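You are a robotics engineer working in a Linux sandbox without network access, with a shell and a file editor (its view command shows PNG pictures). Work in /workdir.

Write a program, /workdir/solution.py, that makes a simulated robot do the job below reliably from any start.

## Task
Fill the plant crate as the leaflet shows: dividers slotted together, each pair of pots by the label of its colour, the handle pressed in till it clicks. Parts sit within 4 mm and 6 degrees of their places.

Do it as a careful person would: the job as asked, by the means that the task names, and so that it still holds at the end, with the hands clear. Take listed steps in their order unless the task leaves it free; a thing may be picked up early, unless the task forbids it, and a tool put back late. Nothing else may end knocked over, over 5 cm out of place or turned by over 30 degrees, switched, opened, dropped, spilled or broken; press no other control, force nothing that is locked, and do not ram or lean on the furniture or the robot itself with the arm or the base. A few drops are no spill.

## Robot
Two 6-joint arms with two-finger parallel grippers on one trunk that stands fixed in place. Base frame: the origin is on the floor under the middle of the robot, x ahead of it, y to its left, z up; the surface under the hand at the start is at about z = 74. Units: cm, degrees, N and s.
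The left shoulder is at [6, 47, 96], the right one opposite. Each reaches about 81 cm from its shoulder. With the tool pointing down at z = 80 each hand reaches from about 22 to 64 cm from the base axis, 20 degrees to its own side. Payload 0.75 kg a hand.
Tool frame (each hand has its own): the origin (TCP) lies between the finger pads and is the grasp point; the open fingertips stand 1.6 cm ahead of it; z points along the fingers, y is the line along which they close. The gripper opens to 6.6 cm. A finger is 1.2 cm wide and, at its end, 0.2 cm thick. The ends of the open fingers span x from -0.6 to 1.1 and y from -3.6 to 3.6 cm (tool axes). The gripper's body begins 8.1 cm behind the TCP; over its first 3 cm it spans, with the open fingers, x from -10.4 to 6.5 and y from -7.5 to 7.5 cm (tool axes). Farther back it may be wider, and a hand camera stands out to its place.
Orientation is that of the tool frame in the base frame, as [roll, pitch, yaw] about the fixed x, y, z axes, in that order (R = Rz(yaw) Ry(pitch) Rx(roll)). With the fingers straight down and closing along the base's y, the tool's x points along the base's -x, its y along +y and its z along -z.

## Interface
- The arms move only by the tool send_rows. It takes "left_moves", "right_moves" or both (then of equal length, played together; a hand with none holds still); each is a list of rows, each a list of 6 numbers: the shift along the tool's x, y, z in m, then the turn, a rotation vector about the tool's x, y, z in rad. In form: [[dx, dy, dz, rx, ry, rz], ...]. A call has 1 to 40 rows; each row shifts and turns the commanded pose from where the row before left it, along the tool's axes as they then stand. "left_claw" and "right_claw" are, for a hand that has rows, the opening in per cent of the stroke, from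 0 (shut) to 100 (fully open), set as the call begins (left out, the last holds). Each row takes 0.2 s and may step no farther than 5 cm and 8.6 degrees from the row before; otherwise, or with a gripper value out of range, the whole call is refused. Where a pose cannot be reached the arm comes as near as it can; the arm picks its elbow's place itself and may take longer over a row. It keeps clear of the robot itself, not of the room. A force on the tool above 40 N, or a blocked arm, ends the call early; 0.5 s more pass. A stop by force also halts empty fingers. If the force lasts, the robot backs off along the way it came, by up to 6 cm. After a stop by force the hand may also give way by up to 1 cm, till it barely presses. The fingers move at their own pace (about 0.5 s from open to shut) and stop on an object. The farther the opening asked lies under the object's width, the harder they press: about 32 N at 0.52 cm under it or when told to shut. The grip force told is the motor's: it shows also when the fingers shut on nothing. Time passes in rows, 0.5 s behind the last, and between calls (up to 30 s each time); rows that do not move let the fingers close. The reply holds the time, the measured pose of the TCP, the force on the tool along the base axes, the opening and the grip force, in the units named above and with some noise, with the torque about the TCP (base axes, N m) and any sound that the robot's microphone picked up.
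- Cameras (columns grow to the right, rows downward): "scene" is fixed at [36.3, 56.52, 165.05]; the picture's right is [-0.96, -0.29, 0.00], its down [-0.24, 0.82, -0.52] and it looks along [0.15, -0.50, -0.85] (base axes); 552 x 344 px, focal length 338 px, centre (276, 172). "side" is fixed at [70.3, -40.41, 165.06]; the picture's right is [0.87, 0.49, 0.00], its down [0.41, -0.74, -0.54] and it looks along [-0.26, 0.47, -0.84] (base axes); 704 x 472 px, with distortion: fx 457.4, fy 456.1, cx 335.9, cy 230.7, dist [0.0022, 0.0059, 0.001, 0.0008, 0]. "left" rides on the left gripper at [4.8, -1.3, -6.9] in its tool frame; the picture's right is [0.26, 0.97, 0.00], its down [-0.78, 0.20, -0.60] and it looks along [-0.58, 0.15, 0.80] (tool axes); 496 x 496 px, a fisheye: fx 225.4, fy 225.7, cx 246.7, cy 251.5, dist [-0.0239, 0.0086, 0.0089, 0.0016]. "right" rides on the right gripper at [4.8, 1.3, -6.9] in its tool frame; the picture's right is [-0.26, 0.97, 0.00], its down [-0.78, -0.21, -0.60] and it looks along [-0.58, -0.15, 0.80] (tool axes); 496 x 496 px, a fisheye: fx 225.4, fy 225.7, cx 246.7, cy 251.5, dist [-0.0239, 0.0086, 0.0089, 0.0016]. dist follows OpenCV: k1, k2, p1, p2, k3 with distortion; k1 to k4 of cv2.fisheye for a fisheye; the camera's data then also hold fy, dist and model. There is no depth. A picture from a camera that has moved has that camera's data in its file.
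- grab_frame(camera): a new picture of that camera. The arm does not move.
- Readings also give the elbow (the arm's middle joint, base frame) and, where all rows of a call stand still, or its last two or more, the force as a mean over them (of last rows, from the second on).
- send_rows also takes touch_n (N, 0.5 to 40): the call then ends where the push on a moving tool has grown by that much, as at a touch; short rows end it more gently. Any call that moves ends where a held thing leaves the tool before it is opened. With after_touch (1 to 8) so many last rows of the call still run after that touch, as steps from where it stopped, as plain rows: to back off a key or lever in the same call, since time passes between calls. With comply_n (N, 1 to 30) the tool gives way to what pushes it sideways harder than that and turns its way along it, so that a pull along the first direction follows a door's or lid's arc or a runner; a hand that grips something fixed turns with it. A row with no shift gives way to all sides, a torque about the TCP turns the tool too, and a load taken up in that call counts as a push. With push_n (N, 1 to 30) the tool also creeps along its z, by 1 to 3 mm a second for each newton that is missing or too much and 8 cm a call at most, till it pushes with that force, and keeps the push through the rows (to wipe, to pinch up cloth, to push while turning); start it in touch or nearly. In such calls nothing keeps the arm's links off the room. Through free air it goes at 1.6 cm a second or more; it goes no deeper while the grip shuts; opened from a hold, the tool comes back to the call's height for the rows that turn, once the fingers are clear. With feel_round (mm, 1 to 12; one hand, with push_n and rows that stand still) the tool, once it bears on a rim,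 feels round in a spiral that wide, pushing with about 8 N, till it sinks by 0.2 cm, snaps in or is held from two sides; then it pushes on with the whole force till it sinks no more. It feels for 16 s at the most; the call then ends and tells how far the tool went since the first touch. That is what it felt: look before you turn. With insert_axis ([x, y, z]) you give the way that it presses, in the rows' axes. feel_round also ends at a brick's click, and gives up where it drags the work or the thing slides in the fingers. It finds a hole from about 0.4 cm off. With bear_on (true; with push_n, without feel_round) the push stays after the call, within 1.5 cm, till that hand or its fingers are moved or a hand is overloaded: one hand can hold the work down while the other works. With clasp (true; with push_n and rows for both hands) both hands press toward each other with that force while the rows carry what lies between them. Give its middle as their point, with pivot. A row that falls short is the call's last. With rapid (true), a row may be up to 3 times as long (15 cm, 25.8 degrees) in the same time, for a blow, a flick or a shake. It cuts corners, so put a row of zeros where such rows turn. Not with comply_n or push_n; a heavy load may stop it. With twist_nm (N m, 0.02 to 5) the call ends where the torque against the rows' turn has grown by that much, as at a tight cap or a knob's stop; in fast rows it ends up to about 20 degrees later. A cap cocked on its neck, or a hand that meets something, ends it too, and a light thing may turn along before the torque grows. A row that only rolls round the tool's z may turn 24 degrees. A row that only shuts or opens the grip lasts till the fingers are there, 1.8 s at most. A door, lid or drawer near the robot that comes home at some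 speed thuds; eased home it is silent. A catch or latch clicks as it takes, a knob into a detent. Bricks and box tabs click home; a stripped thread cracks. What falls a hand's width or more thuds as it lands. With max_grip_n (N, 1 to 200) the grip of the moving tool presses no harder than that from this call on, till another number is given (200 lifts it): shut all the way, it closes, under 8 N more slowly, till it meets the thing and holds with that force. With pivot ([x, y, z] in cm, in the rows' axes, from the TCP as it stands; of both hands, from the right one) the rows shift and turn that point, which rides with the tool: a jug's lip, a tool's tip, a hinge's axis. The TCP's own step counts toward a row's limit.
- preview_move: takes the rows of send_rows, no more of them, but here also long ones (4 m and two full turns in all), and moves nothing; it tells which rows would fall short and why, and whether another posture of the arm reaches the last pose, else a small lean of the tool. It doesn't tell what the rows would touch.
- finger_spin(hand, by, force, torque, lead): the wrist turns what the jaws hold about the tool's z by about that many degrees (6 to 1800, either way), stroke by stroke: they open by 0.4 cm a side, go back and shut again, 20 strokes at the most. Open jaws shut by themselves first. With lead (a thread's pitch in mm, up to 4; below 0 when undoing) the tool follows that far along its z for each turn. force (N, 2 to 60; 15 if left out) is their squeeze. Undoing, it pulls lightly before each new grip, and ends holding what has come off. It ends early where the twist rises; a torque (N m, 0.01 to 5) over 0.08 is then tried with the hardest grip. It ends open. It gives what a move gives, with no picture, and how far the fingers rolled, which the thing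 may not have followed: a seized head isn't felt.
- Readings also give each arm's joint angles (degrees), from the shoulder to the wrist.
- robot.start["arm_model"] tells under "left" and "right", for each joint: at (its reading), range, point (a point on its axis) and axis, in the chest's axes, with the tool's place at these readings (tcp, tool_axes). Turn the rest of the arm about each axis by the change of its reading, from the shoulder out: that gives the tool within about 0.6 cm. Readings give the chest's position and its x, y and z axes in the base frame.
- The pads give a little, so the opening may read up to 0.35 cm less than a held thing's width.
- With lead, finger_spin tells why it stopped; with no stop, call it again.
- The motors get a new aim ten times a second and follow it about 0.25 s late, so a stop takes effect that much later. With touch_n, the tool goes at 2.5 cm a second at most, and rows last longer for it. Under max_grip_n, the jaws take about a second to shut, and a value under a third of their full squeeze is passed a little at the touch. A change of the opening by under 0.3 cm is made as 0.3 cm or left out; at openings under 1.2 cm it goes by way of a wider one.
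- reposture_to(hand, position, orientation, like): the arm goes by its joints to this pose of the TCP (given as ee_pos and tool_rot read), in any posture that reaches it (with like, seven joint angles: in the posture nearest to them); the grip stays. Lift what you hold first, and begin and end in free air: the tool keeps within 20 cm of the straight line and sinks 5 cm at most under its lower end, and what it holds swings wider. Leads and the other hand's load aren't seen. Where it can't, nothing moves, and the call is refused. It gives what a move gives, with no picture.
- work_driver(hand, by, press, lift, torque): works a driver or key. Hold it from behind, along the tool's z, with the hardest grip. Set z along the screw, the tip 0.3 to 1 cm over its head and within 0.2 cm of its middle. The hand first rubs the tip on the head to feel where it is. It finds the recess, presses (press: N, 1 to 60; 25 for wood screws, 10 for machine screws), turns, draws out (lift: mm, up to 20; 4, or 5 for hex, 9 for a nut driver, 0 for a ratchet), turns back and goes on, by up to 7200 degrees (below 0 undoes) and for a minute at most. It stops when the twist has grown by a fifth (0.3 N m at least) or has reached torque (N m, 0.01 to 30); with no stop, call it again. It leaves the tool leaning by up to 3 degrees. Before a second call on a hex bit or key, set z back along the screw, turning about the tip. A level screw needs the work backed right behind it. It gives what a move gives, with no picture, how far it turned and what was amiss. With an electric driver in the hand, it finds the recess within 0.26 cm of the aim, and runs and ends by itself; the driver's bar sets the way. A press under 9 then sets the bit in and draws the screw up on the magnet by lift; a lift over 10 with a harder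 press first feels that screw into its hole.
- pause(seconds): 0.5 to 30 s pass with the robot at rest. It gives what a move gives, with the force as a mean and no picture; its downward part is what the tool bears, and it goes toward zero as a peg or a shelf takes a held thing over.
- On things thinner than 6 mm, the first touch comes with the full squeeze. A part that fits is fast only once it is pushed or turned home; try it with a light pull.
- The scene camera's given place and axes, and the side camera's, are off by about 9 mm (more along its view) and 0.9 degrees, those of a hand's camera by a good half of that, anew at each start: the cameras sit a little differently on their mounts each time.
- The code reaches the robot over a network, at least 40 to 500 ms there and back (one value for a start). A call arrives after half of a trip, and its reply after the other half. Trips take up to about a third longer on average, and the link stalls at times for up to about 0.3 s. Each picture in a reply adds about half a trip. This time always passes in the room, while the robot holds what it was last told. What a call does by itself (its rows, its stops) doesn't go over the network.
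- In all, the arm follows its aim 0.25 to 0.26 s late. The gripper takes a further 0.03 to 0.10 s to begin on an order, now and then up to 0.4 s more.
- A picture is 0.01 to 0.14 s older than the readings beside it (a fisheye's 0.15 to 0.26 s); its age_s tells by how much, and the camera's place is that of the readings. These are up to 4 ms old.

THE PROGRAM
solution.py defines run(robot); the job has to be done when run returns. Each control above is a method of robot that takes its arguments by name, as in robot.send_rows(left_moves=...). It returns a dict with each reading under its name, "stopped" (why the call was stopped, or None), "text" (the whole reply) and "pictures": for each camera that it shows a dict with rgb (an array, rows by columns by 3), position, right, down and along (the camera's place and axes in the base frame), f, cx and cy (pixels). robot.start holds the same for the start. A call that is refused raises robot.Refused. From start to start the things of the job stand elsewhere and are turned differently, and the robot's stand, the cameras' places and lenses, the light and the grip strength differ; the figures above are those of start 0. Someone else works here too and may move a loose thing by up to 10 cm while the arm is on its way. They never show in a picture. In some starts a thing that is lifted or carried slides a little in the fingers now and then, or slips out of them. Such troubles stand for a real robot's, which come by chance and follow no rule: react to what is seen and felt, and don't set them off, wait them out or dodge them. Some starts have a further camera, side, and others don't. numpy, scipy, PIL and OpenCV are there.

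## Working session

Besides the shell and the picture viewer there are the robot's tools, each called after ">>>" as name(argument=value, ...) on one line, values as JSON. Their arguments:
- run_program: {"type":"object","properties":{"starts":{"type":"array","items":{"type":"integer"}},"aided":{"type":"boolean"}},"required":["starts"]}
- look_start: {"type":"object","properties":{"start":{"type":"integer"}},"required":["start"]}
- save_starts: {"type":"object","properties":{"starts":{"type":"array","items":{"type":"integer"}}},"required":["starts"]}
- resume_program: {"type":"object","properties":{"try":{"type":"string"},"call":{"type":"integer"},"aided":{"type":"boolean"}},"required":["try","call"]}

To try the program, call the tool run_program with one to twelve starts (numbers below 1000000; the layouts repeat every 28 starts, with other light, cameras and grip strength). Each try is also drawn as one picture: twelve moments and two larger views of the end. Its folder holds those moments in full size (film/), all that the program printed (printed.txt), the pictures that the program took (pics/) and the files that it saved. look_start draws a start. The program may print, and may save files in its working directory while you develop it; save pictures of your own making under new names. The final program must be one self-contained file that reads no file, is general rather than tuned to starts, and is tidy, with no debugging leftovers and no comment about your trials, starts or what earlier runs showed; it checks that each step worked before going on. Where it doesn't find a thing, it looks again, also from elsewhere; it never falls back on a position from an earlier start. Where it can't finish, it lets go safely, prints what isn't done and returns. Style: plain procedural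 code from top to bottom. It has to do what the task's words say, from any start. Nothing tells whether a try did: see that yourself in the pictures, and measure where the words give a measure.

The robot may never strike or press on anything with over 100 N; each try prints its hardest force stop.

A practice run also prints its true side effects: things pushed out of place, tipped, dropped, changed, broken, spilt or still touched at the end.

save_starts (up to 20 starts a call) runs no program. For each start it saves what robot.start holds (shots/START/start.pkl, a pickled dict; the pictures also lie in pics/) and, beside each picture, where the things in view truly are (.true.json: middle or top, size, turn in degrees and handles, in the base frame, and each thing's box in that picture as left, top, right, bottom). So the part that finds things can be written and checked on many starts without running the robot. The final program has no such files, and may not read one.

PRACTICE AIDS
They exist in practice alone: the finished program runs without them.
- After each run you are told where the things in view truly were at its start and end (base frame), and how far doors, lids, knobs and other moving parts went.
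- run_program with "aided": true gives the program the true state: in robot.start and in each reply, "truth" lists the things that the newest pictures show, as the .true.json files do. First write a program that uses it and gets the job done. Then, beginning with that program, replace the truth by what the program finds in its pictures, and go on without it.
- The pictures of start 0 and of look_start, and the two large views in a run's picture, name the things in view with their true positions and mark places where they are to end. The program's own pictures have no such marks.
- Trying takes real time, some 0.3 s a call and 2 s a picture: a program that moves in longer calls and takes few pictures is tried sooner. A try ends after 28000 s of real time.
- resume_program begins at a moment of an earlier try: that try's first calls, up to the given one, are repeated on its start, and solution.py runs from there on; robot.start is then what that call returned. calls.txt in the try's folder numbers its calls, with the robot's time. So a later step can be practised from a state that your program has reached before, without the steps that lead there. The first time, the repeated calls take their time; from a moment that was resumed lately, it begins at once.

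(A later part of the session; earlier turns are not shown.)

```bash
cd /workdir; ls runs/004_start12 runs/004_start12/pics; head -c 3500 runs/004_start12/printed.txt; head -5 runs/004_start12/calls.txt; cat > dev/mont.py <<'E'
import cv2,numpy as np,sys
# mont.py out cols scale rot files...
out=sys.argv[1];cols=int(sys.argv[2]);sc=float(sys.argv[3]);rot=int(sys.argv[4])
ims=[]
for f in sys.argv[5:]:
    im=cv2.imread(f)
    if rot: im=im[::-1,::-1].copy()
    im=cv2.resize(im,None,fx=sc,fy=sc,interpolation=cv2.INTER_CUBIC if sc>1 else cv2.INTER_AREA)
    cv2.putText(im,f.split('/')[-1][:-4],(3,14),0,0.5,(0,255,255),1)
    ims.append(im)
H=max(i.shape[0] for i in ims);W=max(i.shape[1] for i in ims)
ims=[np.pad(i,((0,H-i.shape[0]),(0,W-i.shape[1]),(0,0))) for i in ims]
while len(ims)%cols: ims.append(ims[0]*0)
cv2.imwrite(out,np.vstack([np.hstack(ims[i:i+cols]) for i in range(0,len(ims),cols)]))
E
```

```text
runs/004_start12:
calls.txt
film
film.png
log.pkl
pics
printed.txt
solution.py

runs/004_start12/pics:
000_left.json
000_left.png
000_right.json
000_right.png
000_scene.json
000_scene.png
000_side.json
000_side.png
002_right.json
002_right.png
005_left.json
005_left.png
007_left.json
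007_left.png
011_left.json
011_left.png
013_left.json
013_left.png
017_left.json
017_left.png
019_left.json
019_left.png
024_left.json
024_left.png
026_left.json
026_left.png
029_left.json
029_left.png
031_left.json
031_left.png
035_left.json
035_left.png
037_left.json
037_left.png
039_left.json
039_left.png
043_left.json
043_left.png
045_left.json
045_left.png
049_left.json
049_left.png
right cmd [ 35. -25. 100.] err [ 0.23  0.36 -0.4 ] [-0.3  0.8  0.1] None [12.2, 10.3, 2.5] [] 2.5
time: 2.5
left_ee_pos: [36.47, 34.34, 103.99]
left_tool_rot: [179.7, -0.5, 179.9]
left_contact_force: [4.6, -1.7, 3.7]
left_ft_torque: [0.1, 0.29, -0.03]
left_finger_gap: 6.59
left_gripper_force: 0.0
left_joint angles: [22.6, -5.0, 0.0, 99.7, 0.0, 85.9, 22.5]
left_elbow: [8.98, 45.66, 126.4]
right_ee_pos: [35.23, -24.64, 99.6]
right_tool_rot: [-179.7, -0.8, -179.9]
right_contact_force: [12.2, 10.3, 2.5]
right_ft_torque: [-0.27, 0.15, -0.02]
right_finger_gap: 6.59
right_gripper_force: 0.1
right_joint angles: [37.3, 3.3, 0.0, 98.2, 0.3, 79.3, 37.1]
right_elbow: [12.1, -42.31, 125.59]
right joints allow a turn about the tool's z of: [130.0, -210.0]
chest position: [-0.0, 0.0, 96.02]
chest axes: [[1.0, 0.0, 0.0], [0.0, 1.0, 0.0], [0.0, 0.0, 1.0]]
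dict_keys(['stopped', 'text', 'time', 'left_ee_pos', 'left_tool_rot', 'left_contact_force', 'left_ft_torque', 'left_finger_gap', 'left_gripper_force', 'left_joint angles', 'left_elbow', 'right_ee_pos', 'right_tool_rot', 'right_contact_force', 'right_ft_torque', 'right_finger_gap', 'right_gripper_force', 'right_joint angles', 'right_elbow', "right joints allow a turn about the tool's z of", 'chest position', 'chest axes', 'truth', 'pictures'])
taken
dict_keys(['stopped', 'text', 'taken', 'truth', 'pictures'])
left cmd [ 55.  32. 100.] err [-0.44  0.05  0.14] [0.04 0.51 0.16] None [-13.5, 2.8, -2.8] [] 5.3
left cmd [57. 32. 93.] err [ 0.13 -0.14  0.73] [-0.19 -0.36  0.06] None [2.4, -1.6, 5.6] [] 7.0
left cmd [ 55.  32. 100.] err [ 0.05  0.04 -1.9 ] [0.43 1.96 0.16] None [-0.8, 1.1, -6.7] [] 8.9
left cmd [ 55.  22. 100.] err [0.06 0.31 0.09] [-0.09  0.02  0.06] None [-15.1, 8.0, -5.5] [] 10.4
left cmd [57. 22. 93.] err [-0.01 -0.19  0.82] [-0.16 -0.27  0.06] None [2.3, -0.6, 5.4] [] 12.3
left cmd [ 55.  22. 100.] err [ 0.1   0.13 -2.06] [1.16 1.86 0.28] None [0.4, 0.8, -7.2] [] 14.1
left cmd [ 55.  12. 100.] err [-0.14  0.08  0.08] [0.11 0.07 0.04] None [-17.4, 14.1, -7.1] [] 15.8
left cmd [57. 12. 93.] err [-0.1  -0.06  0.71] [-0.05 -0.19 -0.  ] None [3.3, -2.0, 6.2] [] 17.6
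left cmd [ 55.  12. 100.] err [ 0.09  0.07 -2.52] [1.72 1.81 0.23] None [-0.2, 1.0, -7.6] [] 19.5
left cmd [ 45.  10. 100.] err [0.07 0.12 0.1 ] [ 0.4 -0.5 -0.2] None [-17.9, 17.4, -8.2] [] 21.4
left cmd [47. 10. 90.] err [ 0.09 -0.11  0.64] [ 0.1 -0.5 -0.2] None [3.1, -3.1, 5.0] [] 23.3
left cmd [47. 10. 84.] err [ 0.19 -0.17  0.6 ] [ 0.2 -0.4 -0.3] None [3.8, -3.0, 4.1] [] 25.1
left cmd [51. 10. 84.] err [-0.05  0.08  0.11] [ 0.4 -0.1 -0.2] None [-20.5, 16.9, -0.3] [] 26.6
left cmd [47. 19. 84.] err [-0.15 -0.01 -1.54] [ 1.3   1.4  -0.22] None [15.2, -10.5, -3.5] [] 28.6
left cmd [47. 19. 90.] err [-0.28  0.1  -2.09] [ 1.5   1.7  -0.22] None [-1.8, 0.4, -7.0] [] 30.4
left cmd [43. 38. 90.] err [-0.01 -0.09 -0.84] [ 0.3  1.3 -0.3] None [13.5, -3.9, -1.7] [] 32.8
left cmd [43. 38. 84.] err [ 0.29 -0.04  0.55] [-0.2 -0.6 -0.3] None [3.9, -1.1, 4.6] [] 34.6
left cmd [40. 38. 90.] err [ 0.03  0.11 -0.53] [-0.   1.2  0.1] None [11.0, -3.4, -1.4] [] 36.8
left cmd [40. 38. 93.] err [-0.21  0.04  0.14] [-0.1 -0.6 -0.2] None [-11.0, 0.7, -3.5] [] 39.2
left cmd [31.5 38.  90. ] err [ 0.14 -0.02 -0.24] [ 0.2  0.7 -0.3] None [10.8, -3.2, 0.4] [] 40.8
left cmd [28. 38. 89.] err [ 0.24  0.08 -0.04] [0.19 0.6  0.27] None [9.5, -3.7, 0.1] [] 43.0
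left cmd [40. 38. 96.] err [-0.28  0.05  0.14] [-0.2 -0.4 -0.3] None [-10.5, 1.5, -3.4] [] 45.4
left c1 2.5 s send_rows
2 2.8 s grab_frame
3 5.3 s send_rows
4 5.6 s grab_frame
5 7.0 s send_rows
```

```bash
cd /workdir; P=runs/004_start12/pics; python3 dev/mont.py dev/m1.png 2 1.8 1 $P/007_left.png $P/013_left.png $P/011_left.png $P/019_left.png;  python3 dev/mont.py dev/m2.png 3 1.3 1 $P/024_left.png $P/026_left.png $P/029_left.png $P/031_left.png $P/035_left.png $P/037_left.png $P/039_left.png $P/043_left.png $P/045_left.png
```

```text
(no output)
```

View /workdir/dev/m1.png

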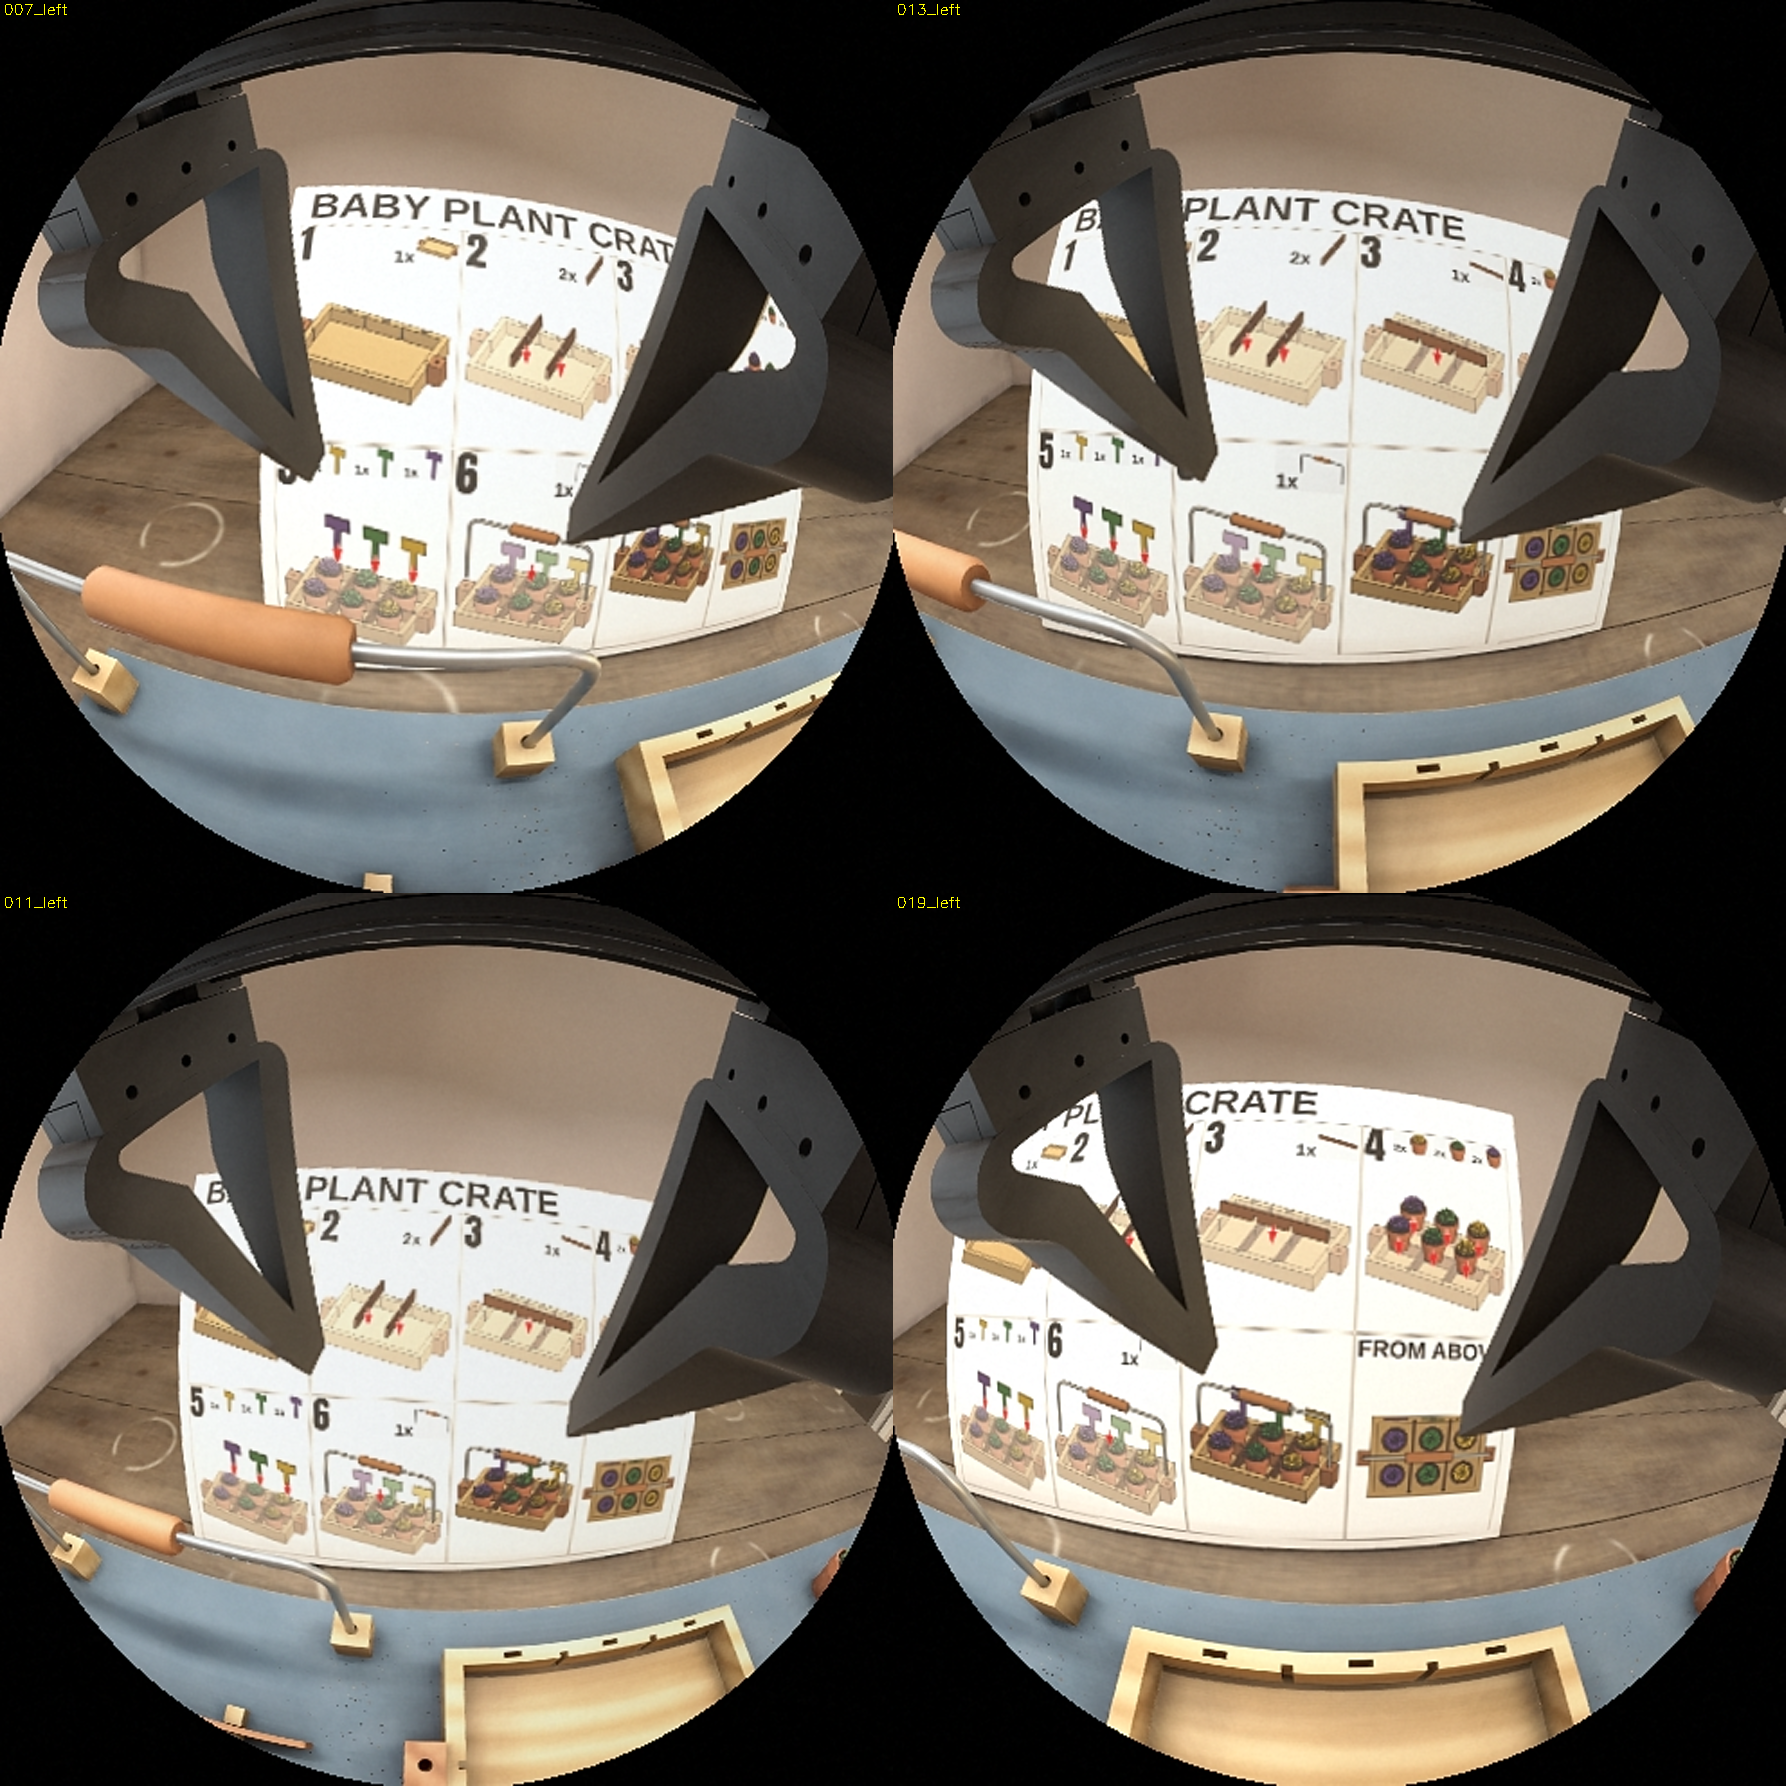

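View /workdir/dev/m2.png

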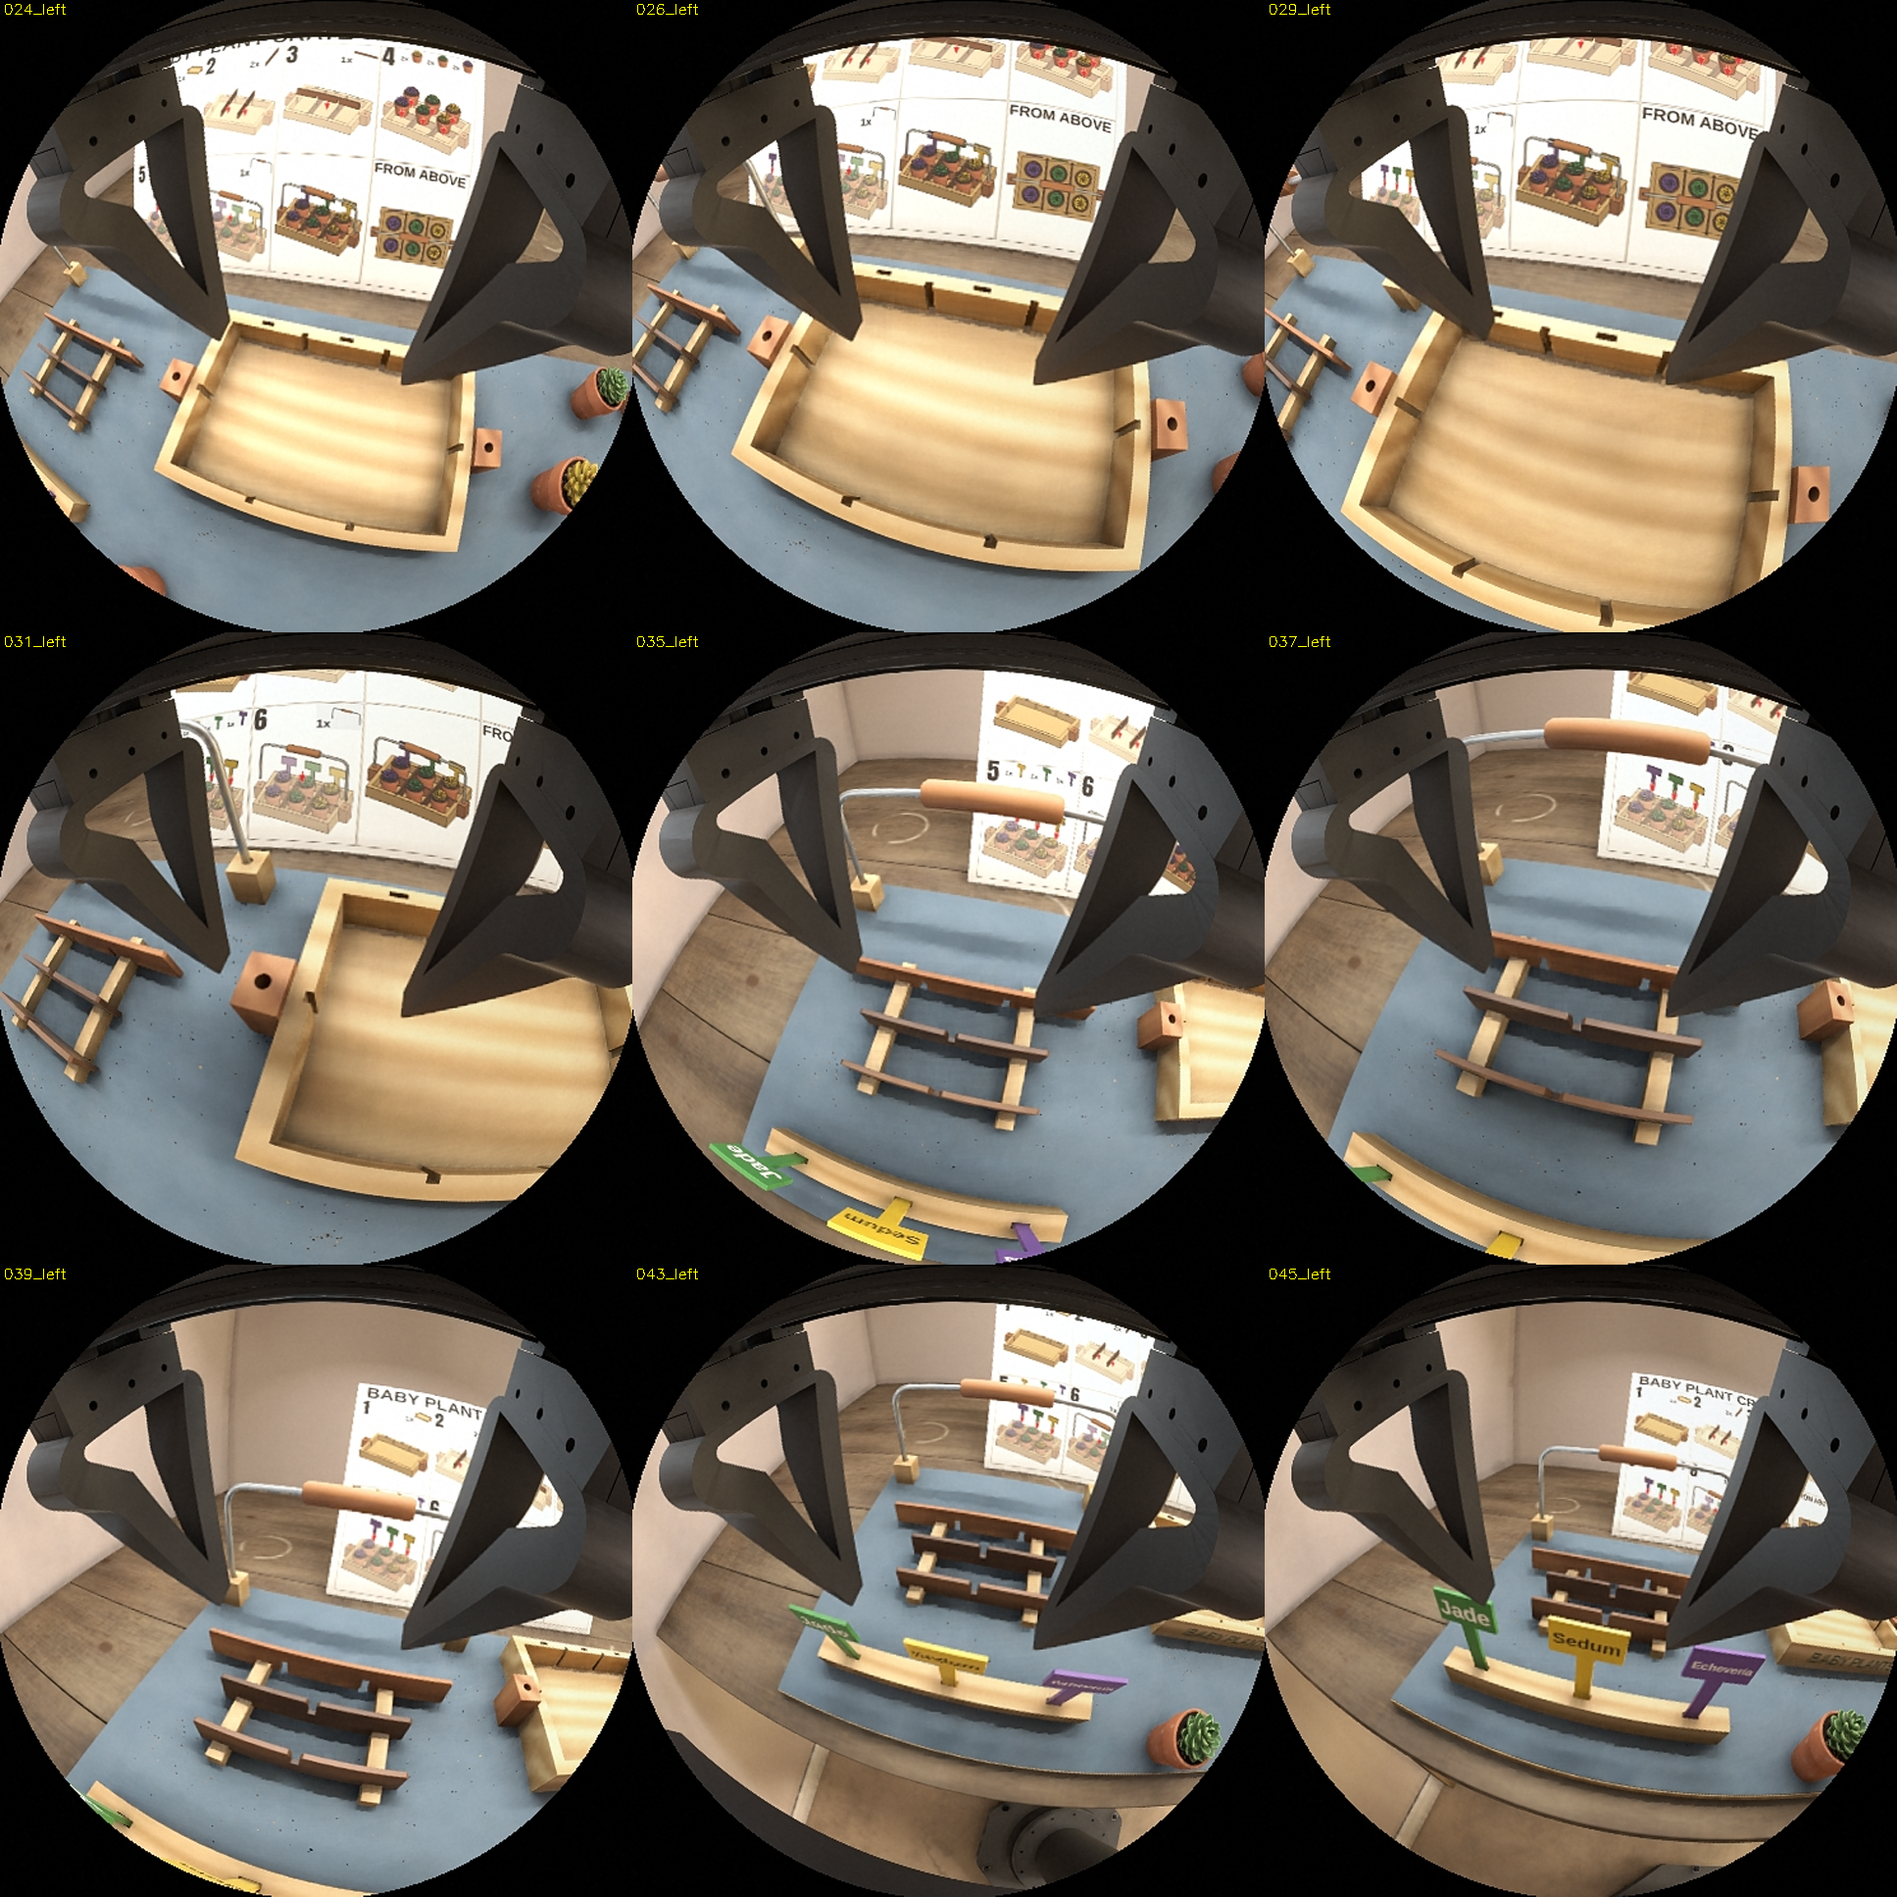

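```bash
cd /workdir; df -h . | tail -1; cat > dev/exp_base.py <<'E'
import numpy as np, pickle, time
from scipy.spatial.transform import Rotation as Rot
DOWN=np.diag([-1.,1,-1])
def pose(r,h): return np.array(r[h+'_ee_pos'],float), Rot.from_euler('xyz',r[h+'_tool_rot'],degrees=True).as_matrix()
def ori(pitch=0,yaw=0,roll=0): return Rot.from_euler('xyz',[roll,-pitch,yaw],degrees=True).as_matrix()@DOWN
def strip(r): 
    r=dict(r); r['pictures']={c:{k:v for k,v in p.items() if k!='rgb'} for c,p in r.get('pictures',{}).items()}; return r
class X:
    def __init__(s,robot):
        s.robot=robot; s.r=robot.start; s.cmd={h:pose(robot.start,h) for h in('left','right')}; s.log=[('start',strip(robot.start))]
    def go(s,h,p,R=None,step=2.5,hold=0,tag='',**k):
        p0,R0=s.cmd[h]; p=np.array(p,float); R=R0 if R is None else R
        rv=Rot.from_matrix(R0.T@R).as_rotvec()
        n=int(max(1,np.ceil(np.linalg.norm(p-p0)/step),np.ceil(np.degrees(np.linalg.norm(rv))/6)))
        rows=[];Rc=R0
        for i in range(n):
            rows.append(list(Rc.T@(p-p0)/n/100)+list(rv/n)); Rc=Rc@Rot.from_rotvec(rv/n).as_matrix()
        rows+=[[0]*6]*hold
        r=s.robot.send_rows(**{h+'_moves':[[float(x) for x in w] for w in rows]},**k)
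        s.cmd[h]=(p,R); s.r=r
        s.log.append(('go',h,p,R,tag,k,strip(r)))
        return r
    def by(s,h,d,**k): return s.go(h,s.cmd[h][0]+np.array(d,float),**k)
    def shot(s,c,tag=''):
        r=s.robot.grab_frame(camera=c); s.log.append(('shot',c,tag,strip(r),strip(s.r),s.cmd.get(c))); return r
    def save(s): pickle.dump(s.log,open('log.pkl','wb'))
E
cat dev/exp_base.py > solution.py; cat >> solution.py <<'E'
def run(robot):
    x=X(robot); h='left'
    x.go('right',[35,-25,100],ori())
    x.go(h,[47,10,100],ori())
    x.go(h,[47,10,90],ori(),tag='down')
    for i in range(3): x.by(h,[0,0,0],tag='zero')
    x.by(h,[0,0,0],hold=10,tag='zero10')
    for ax in (2,0,1):
        for sg,n in((1,8),(-1,12),(1,4)):
            for i in range(n):
                d=np.zeros(3); d[ax]=sg*(0.5 if ax==2 else 0.15); x.by(h,d,tag=f'ax{ax}{sg:+d}')
    x.by(h,[0,0,6],tag='up6')
    for i in range(3): x.by(h,[0,0,0],tag='zero')
    x.by(h,[0,0,0],hold=10,tag='zero10')
    x.by(h,[0,-10,0],tag='y-10')
    x.by(h,[0,0,0],tag='zero')
    x.by(h,[0,10,0],tag='y+10')
    x.by(h,[0,0,0],tag='zero')
    x.save()
E
cat > dev/kin.py <<'E'
import numpy as np
from scipy.spatial.transform import Rotation as Rot
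JS=[0,1,3,4,5,6]
class Arm:
    def __init__(s,m,chest=(0,0,96.)):
        s.q0=np.array(m['at'])[JS]; s.pt=np.array(m['point'])[JS]+chest; s.ax=np.array(m['axis'])[JS]; s.ax/=np.linalg.norm(s.ax,axis=1)[:,None]
        s.p0=np.array(m['tcp'])+chest; s.R0=Rot.from_matrix(np.array(m['tool_axes']).T).as_matrix()
    def fk(s,q,jac=False):
        R=np.eye(3);t=np.zeros(3);A=[];P=[]
        for j in range(6):
            A.append(R@s.ax[j]);P.append(R@s.pt[j]+t)
            r=Rot.from_rotvec(s.ax[j]*np.radians(q[j]-s.q0[j])).as_matrix()
            t=t+R@(s.pt[j]-r@s.pt[j]);R=R@r
        p=R@s.p0+t;Q=R@s.R0
        if jac:
            A=np.array(A);P=np.array(P)
            return p,Q,np.vstack([np.cross(A,p-P).T,A.T])
        return p,Q
    def ik(s,p,R,q):
        q=np.array(q,float)
        for i in range(30):
            a,A,J=s.fk(q,True)
            e=np.r_[p-a,Rot.from_matrix(R@A.T).as_rotvec()]
            d=np.linalg.solve(J,e); d*=min(1,0.3/max(1e-9,abs(d).max())); q+=np.degrees(d)
            if abs(d).max()<1e-7:break
        return q
E
cat > dev/an1.py <<'E'
import sys,pickle; sys.path.insert(0,'/workdir/dev')
from kin import *; from exp_base import pose
np.set_printoptions(precision=2,suppress=True,linewidth=200,floatmode='fixed',sign=' ')
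L=pickle.load(open(sys.argv[1]+'/log.pkl','rb'))
arms={h:Arm(L[0][1]['arm_model'][h]) for h in('left','right')}
prev={}
for e in L:
    if e[0]!='go':continue
    _,h,p,R,tag,k,r=e
    q=np.array(r[h+'_joint angles'])[JS]; a=arms[h]
    pm,Rm=pose(r,h); qm=a.ik(pm,Rm,q); qc=a.ik(p,R,q)
    _,_,J=a.fk(q,True); J=J.copy(); J[:3]/=100
    tau=J.T@np.r_[r[h+'_contact_force'],r[h+'_ft_torque']]
    dq=qm-prev.get(h,qm); prev[h]=qm
    print(f'{tag:7s}',pm-p,'dq',dq,'e',qm-qc,'tau',tau.round(1)[:3],tau[3:], r['stopped'] or '')
E
```

```text
/dev/vda        252G  1.5G   80G   2% /
```

>>> run_program(starts=[12], aided=true)

```text
start 12: the program ran to its end; ended at 97 s after 88 calls; force stops 0; side effects: none; picture: runs/005_start12/film.png
truly, at the start (base frame, cm): short divider middle [39.5, 38.3, 76.8], turned -90.0 degrees; short divider middle [43.5, 38.3, 76.8], turned -90.0 degrees; long divider middle [47.5, 38.3, 76.8], turned -90.0 degrees; potted purple pup middle [53.0, -25.5, 78.3], turned -4.0 degrees; potted purple pup middle [28.1, -8.6, 78.3], turned -30.0 degrees; purple label middle [31.5, 30.8, 79.8], turned -90.0 degrees; potted green pup middle [29.1, 19.5, 78.3], turned -25.0 degrees; potted green pup middle [53.0, -16.5, 78.3], turned 113.0 degrees; green label middle [31.5, 45.8, 79.8], turned -90.0 degrees; potted yellow pup middle [44.2, -10.7, 78.3], turned 43.0 degrees; potted yellow pup middle [29.5, -27.5, 78.3], turned -102.0 degrees; yellow label middle [31.5, 38.3, 79.8], turned -90.0 degrees; crate handle middle [55.3, 38.3, 82.4], turned -90.0 degrees; plant crate middle [47.0, 9.8, 77.1], turned -90.0 degrees; blue potting board middle [42.5, 9.8, 76.1], turned -90.0 degrees; crate leaflet middle [71.9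, 20.6, 87.3], turned -87.0 degrees
truly, at the end (base frame, cm): short divider middle [39.5, 38.3, 76.8], turned -90.0 degrees; short divider middle [43.5, 38.3, 76.8], turned -90.0 degrees; long divider middle [47.5, 38.3, 76.8], turned -90.0 degrees; potted purple pup middle [53.0, -25.5, 78.3], turned -4.0 degrees; potted purple pup middle [28.1, -8.6, 78.3], turned -30.0 degrees; purple label middle [31.5, 30.8, 79.8], turned -90.0 degrees; potted green pup middle [29.1, 19.5, 78.3], turned -25.0 degrees; potted green pup middle [53.0, -16.5, 78.3], turned 113.0 degrees; green label middle [31.5, 45.8, 79.8], turned -90.0 degrees; potted yellow pup middle [44.2, -10.7, 78.3], turned 43.0 degrees; potted yellow pup middle [29.5, -27.5, 78.3], turned -102.0 degrees; yellow label middle [31.5, 38.3, 79.8], turned -90.0 degrees; crate handle middle [55.3, 38.3, 82.4], turned -90.0 degrees; plant crate middle [47.0, 9.8, 77.1], turned -90.0 degrees; blue potting board middle [42.5, 9.8, 76.1], turned -90.0 degrees; crate leaflet middle [71.9, 20.6, 87.3], turned -87.0 degrees
```

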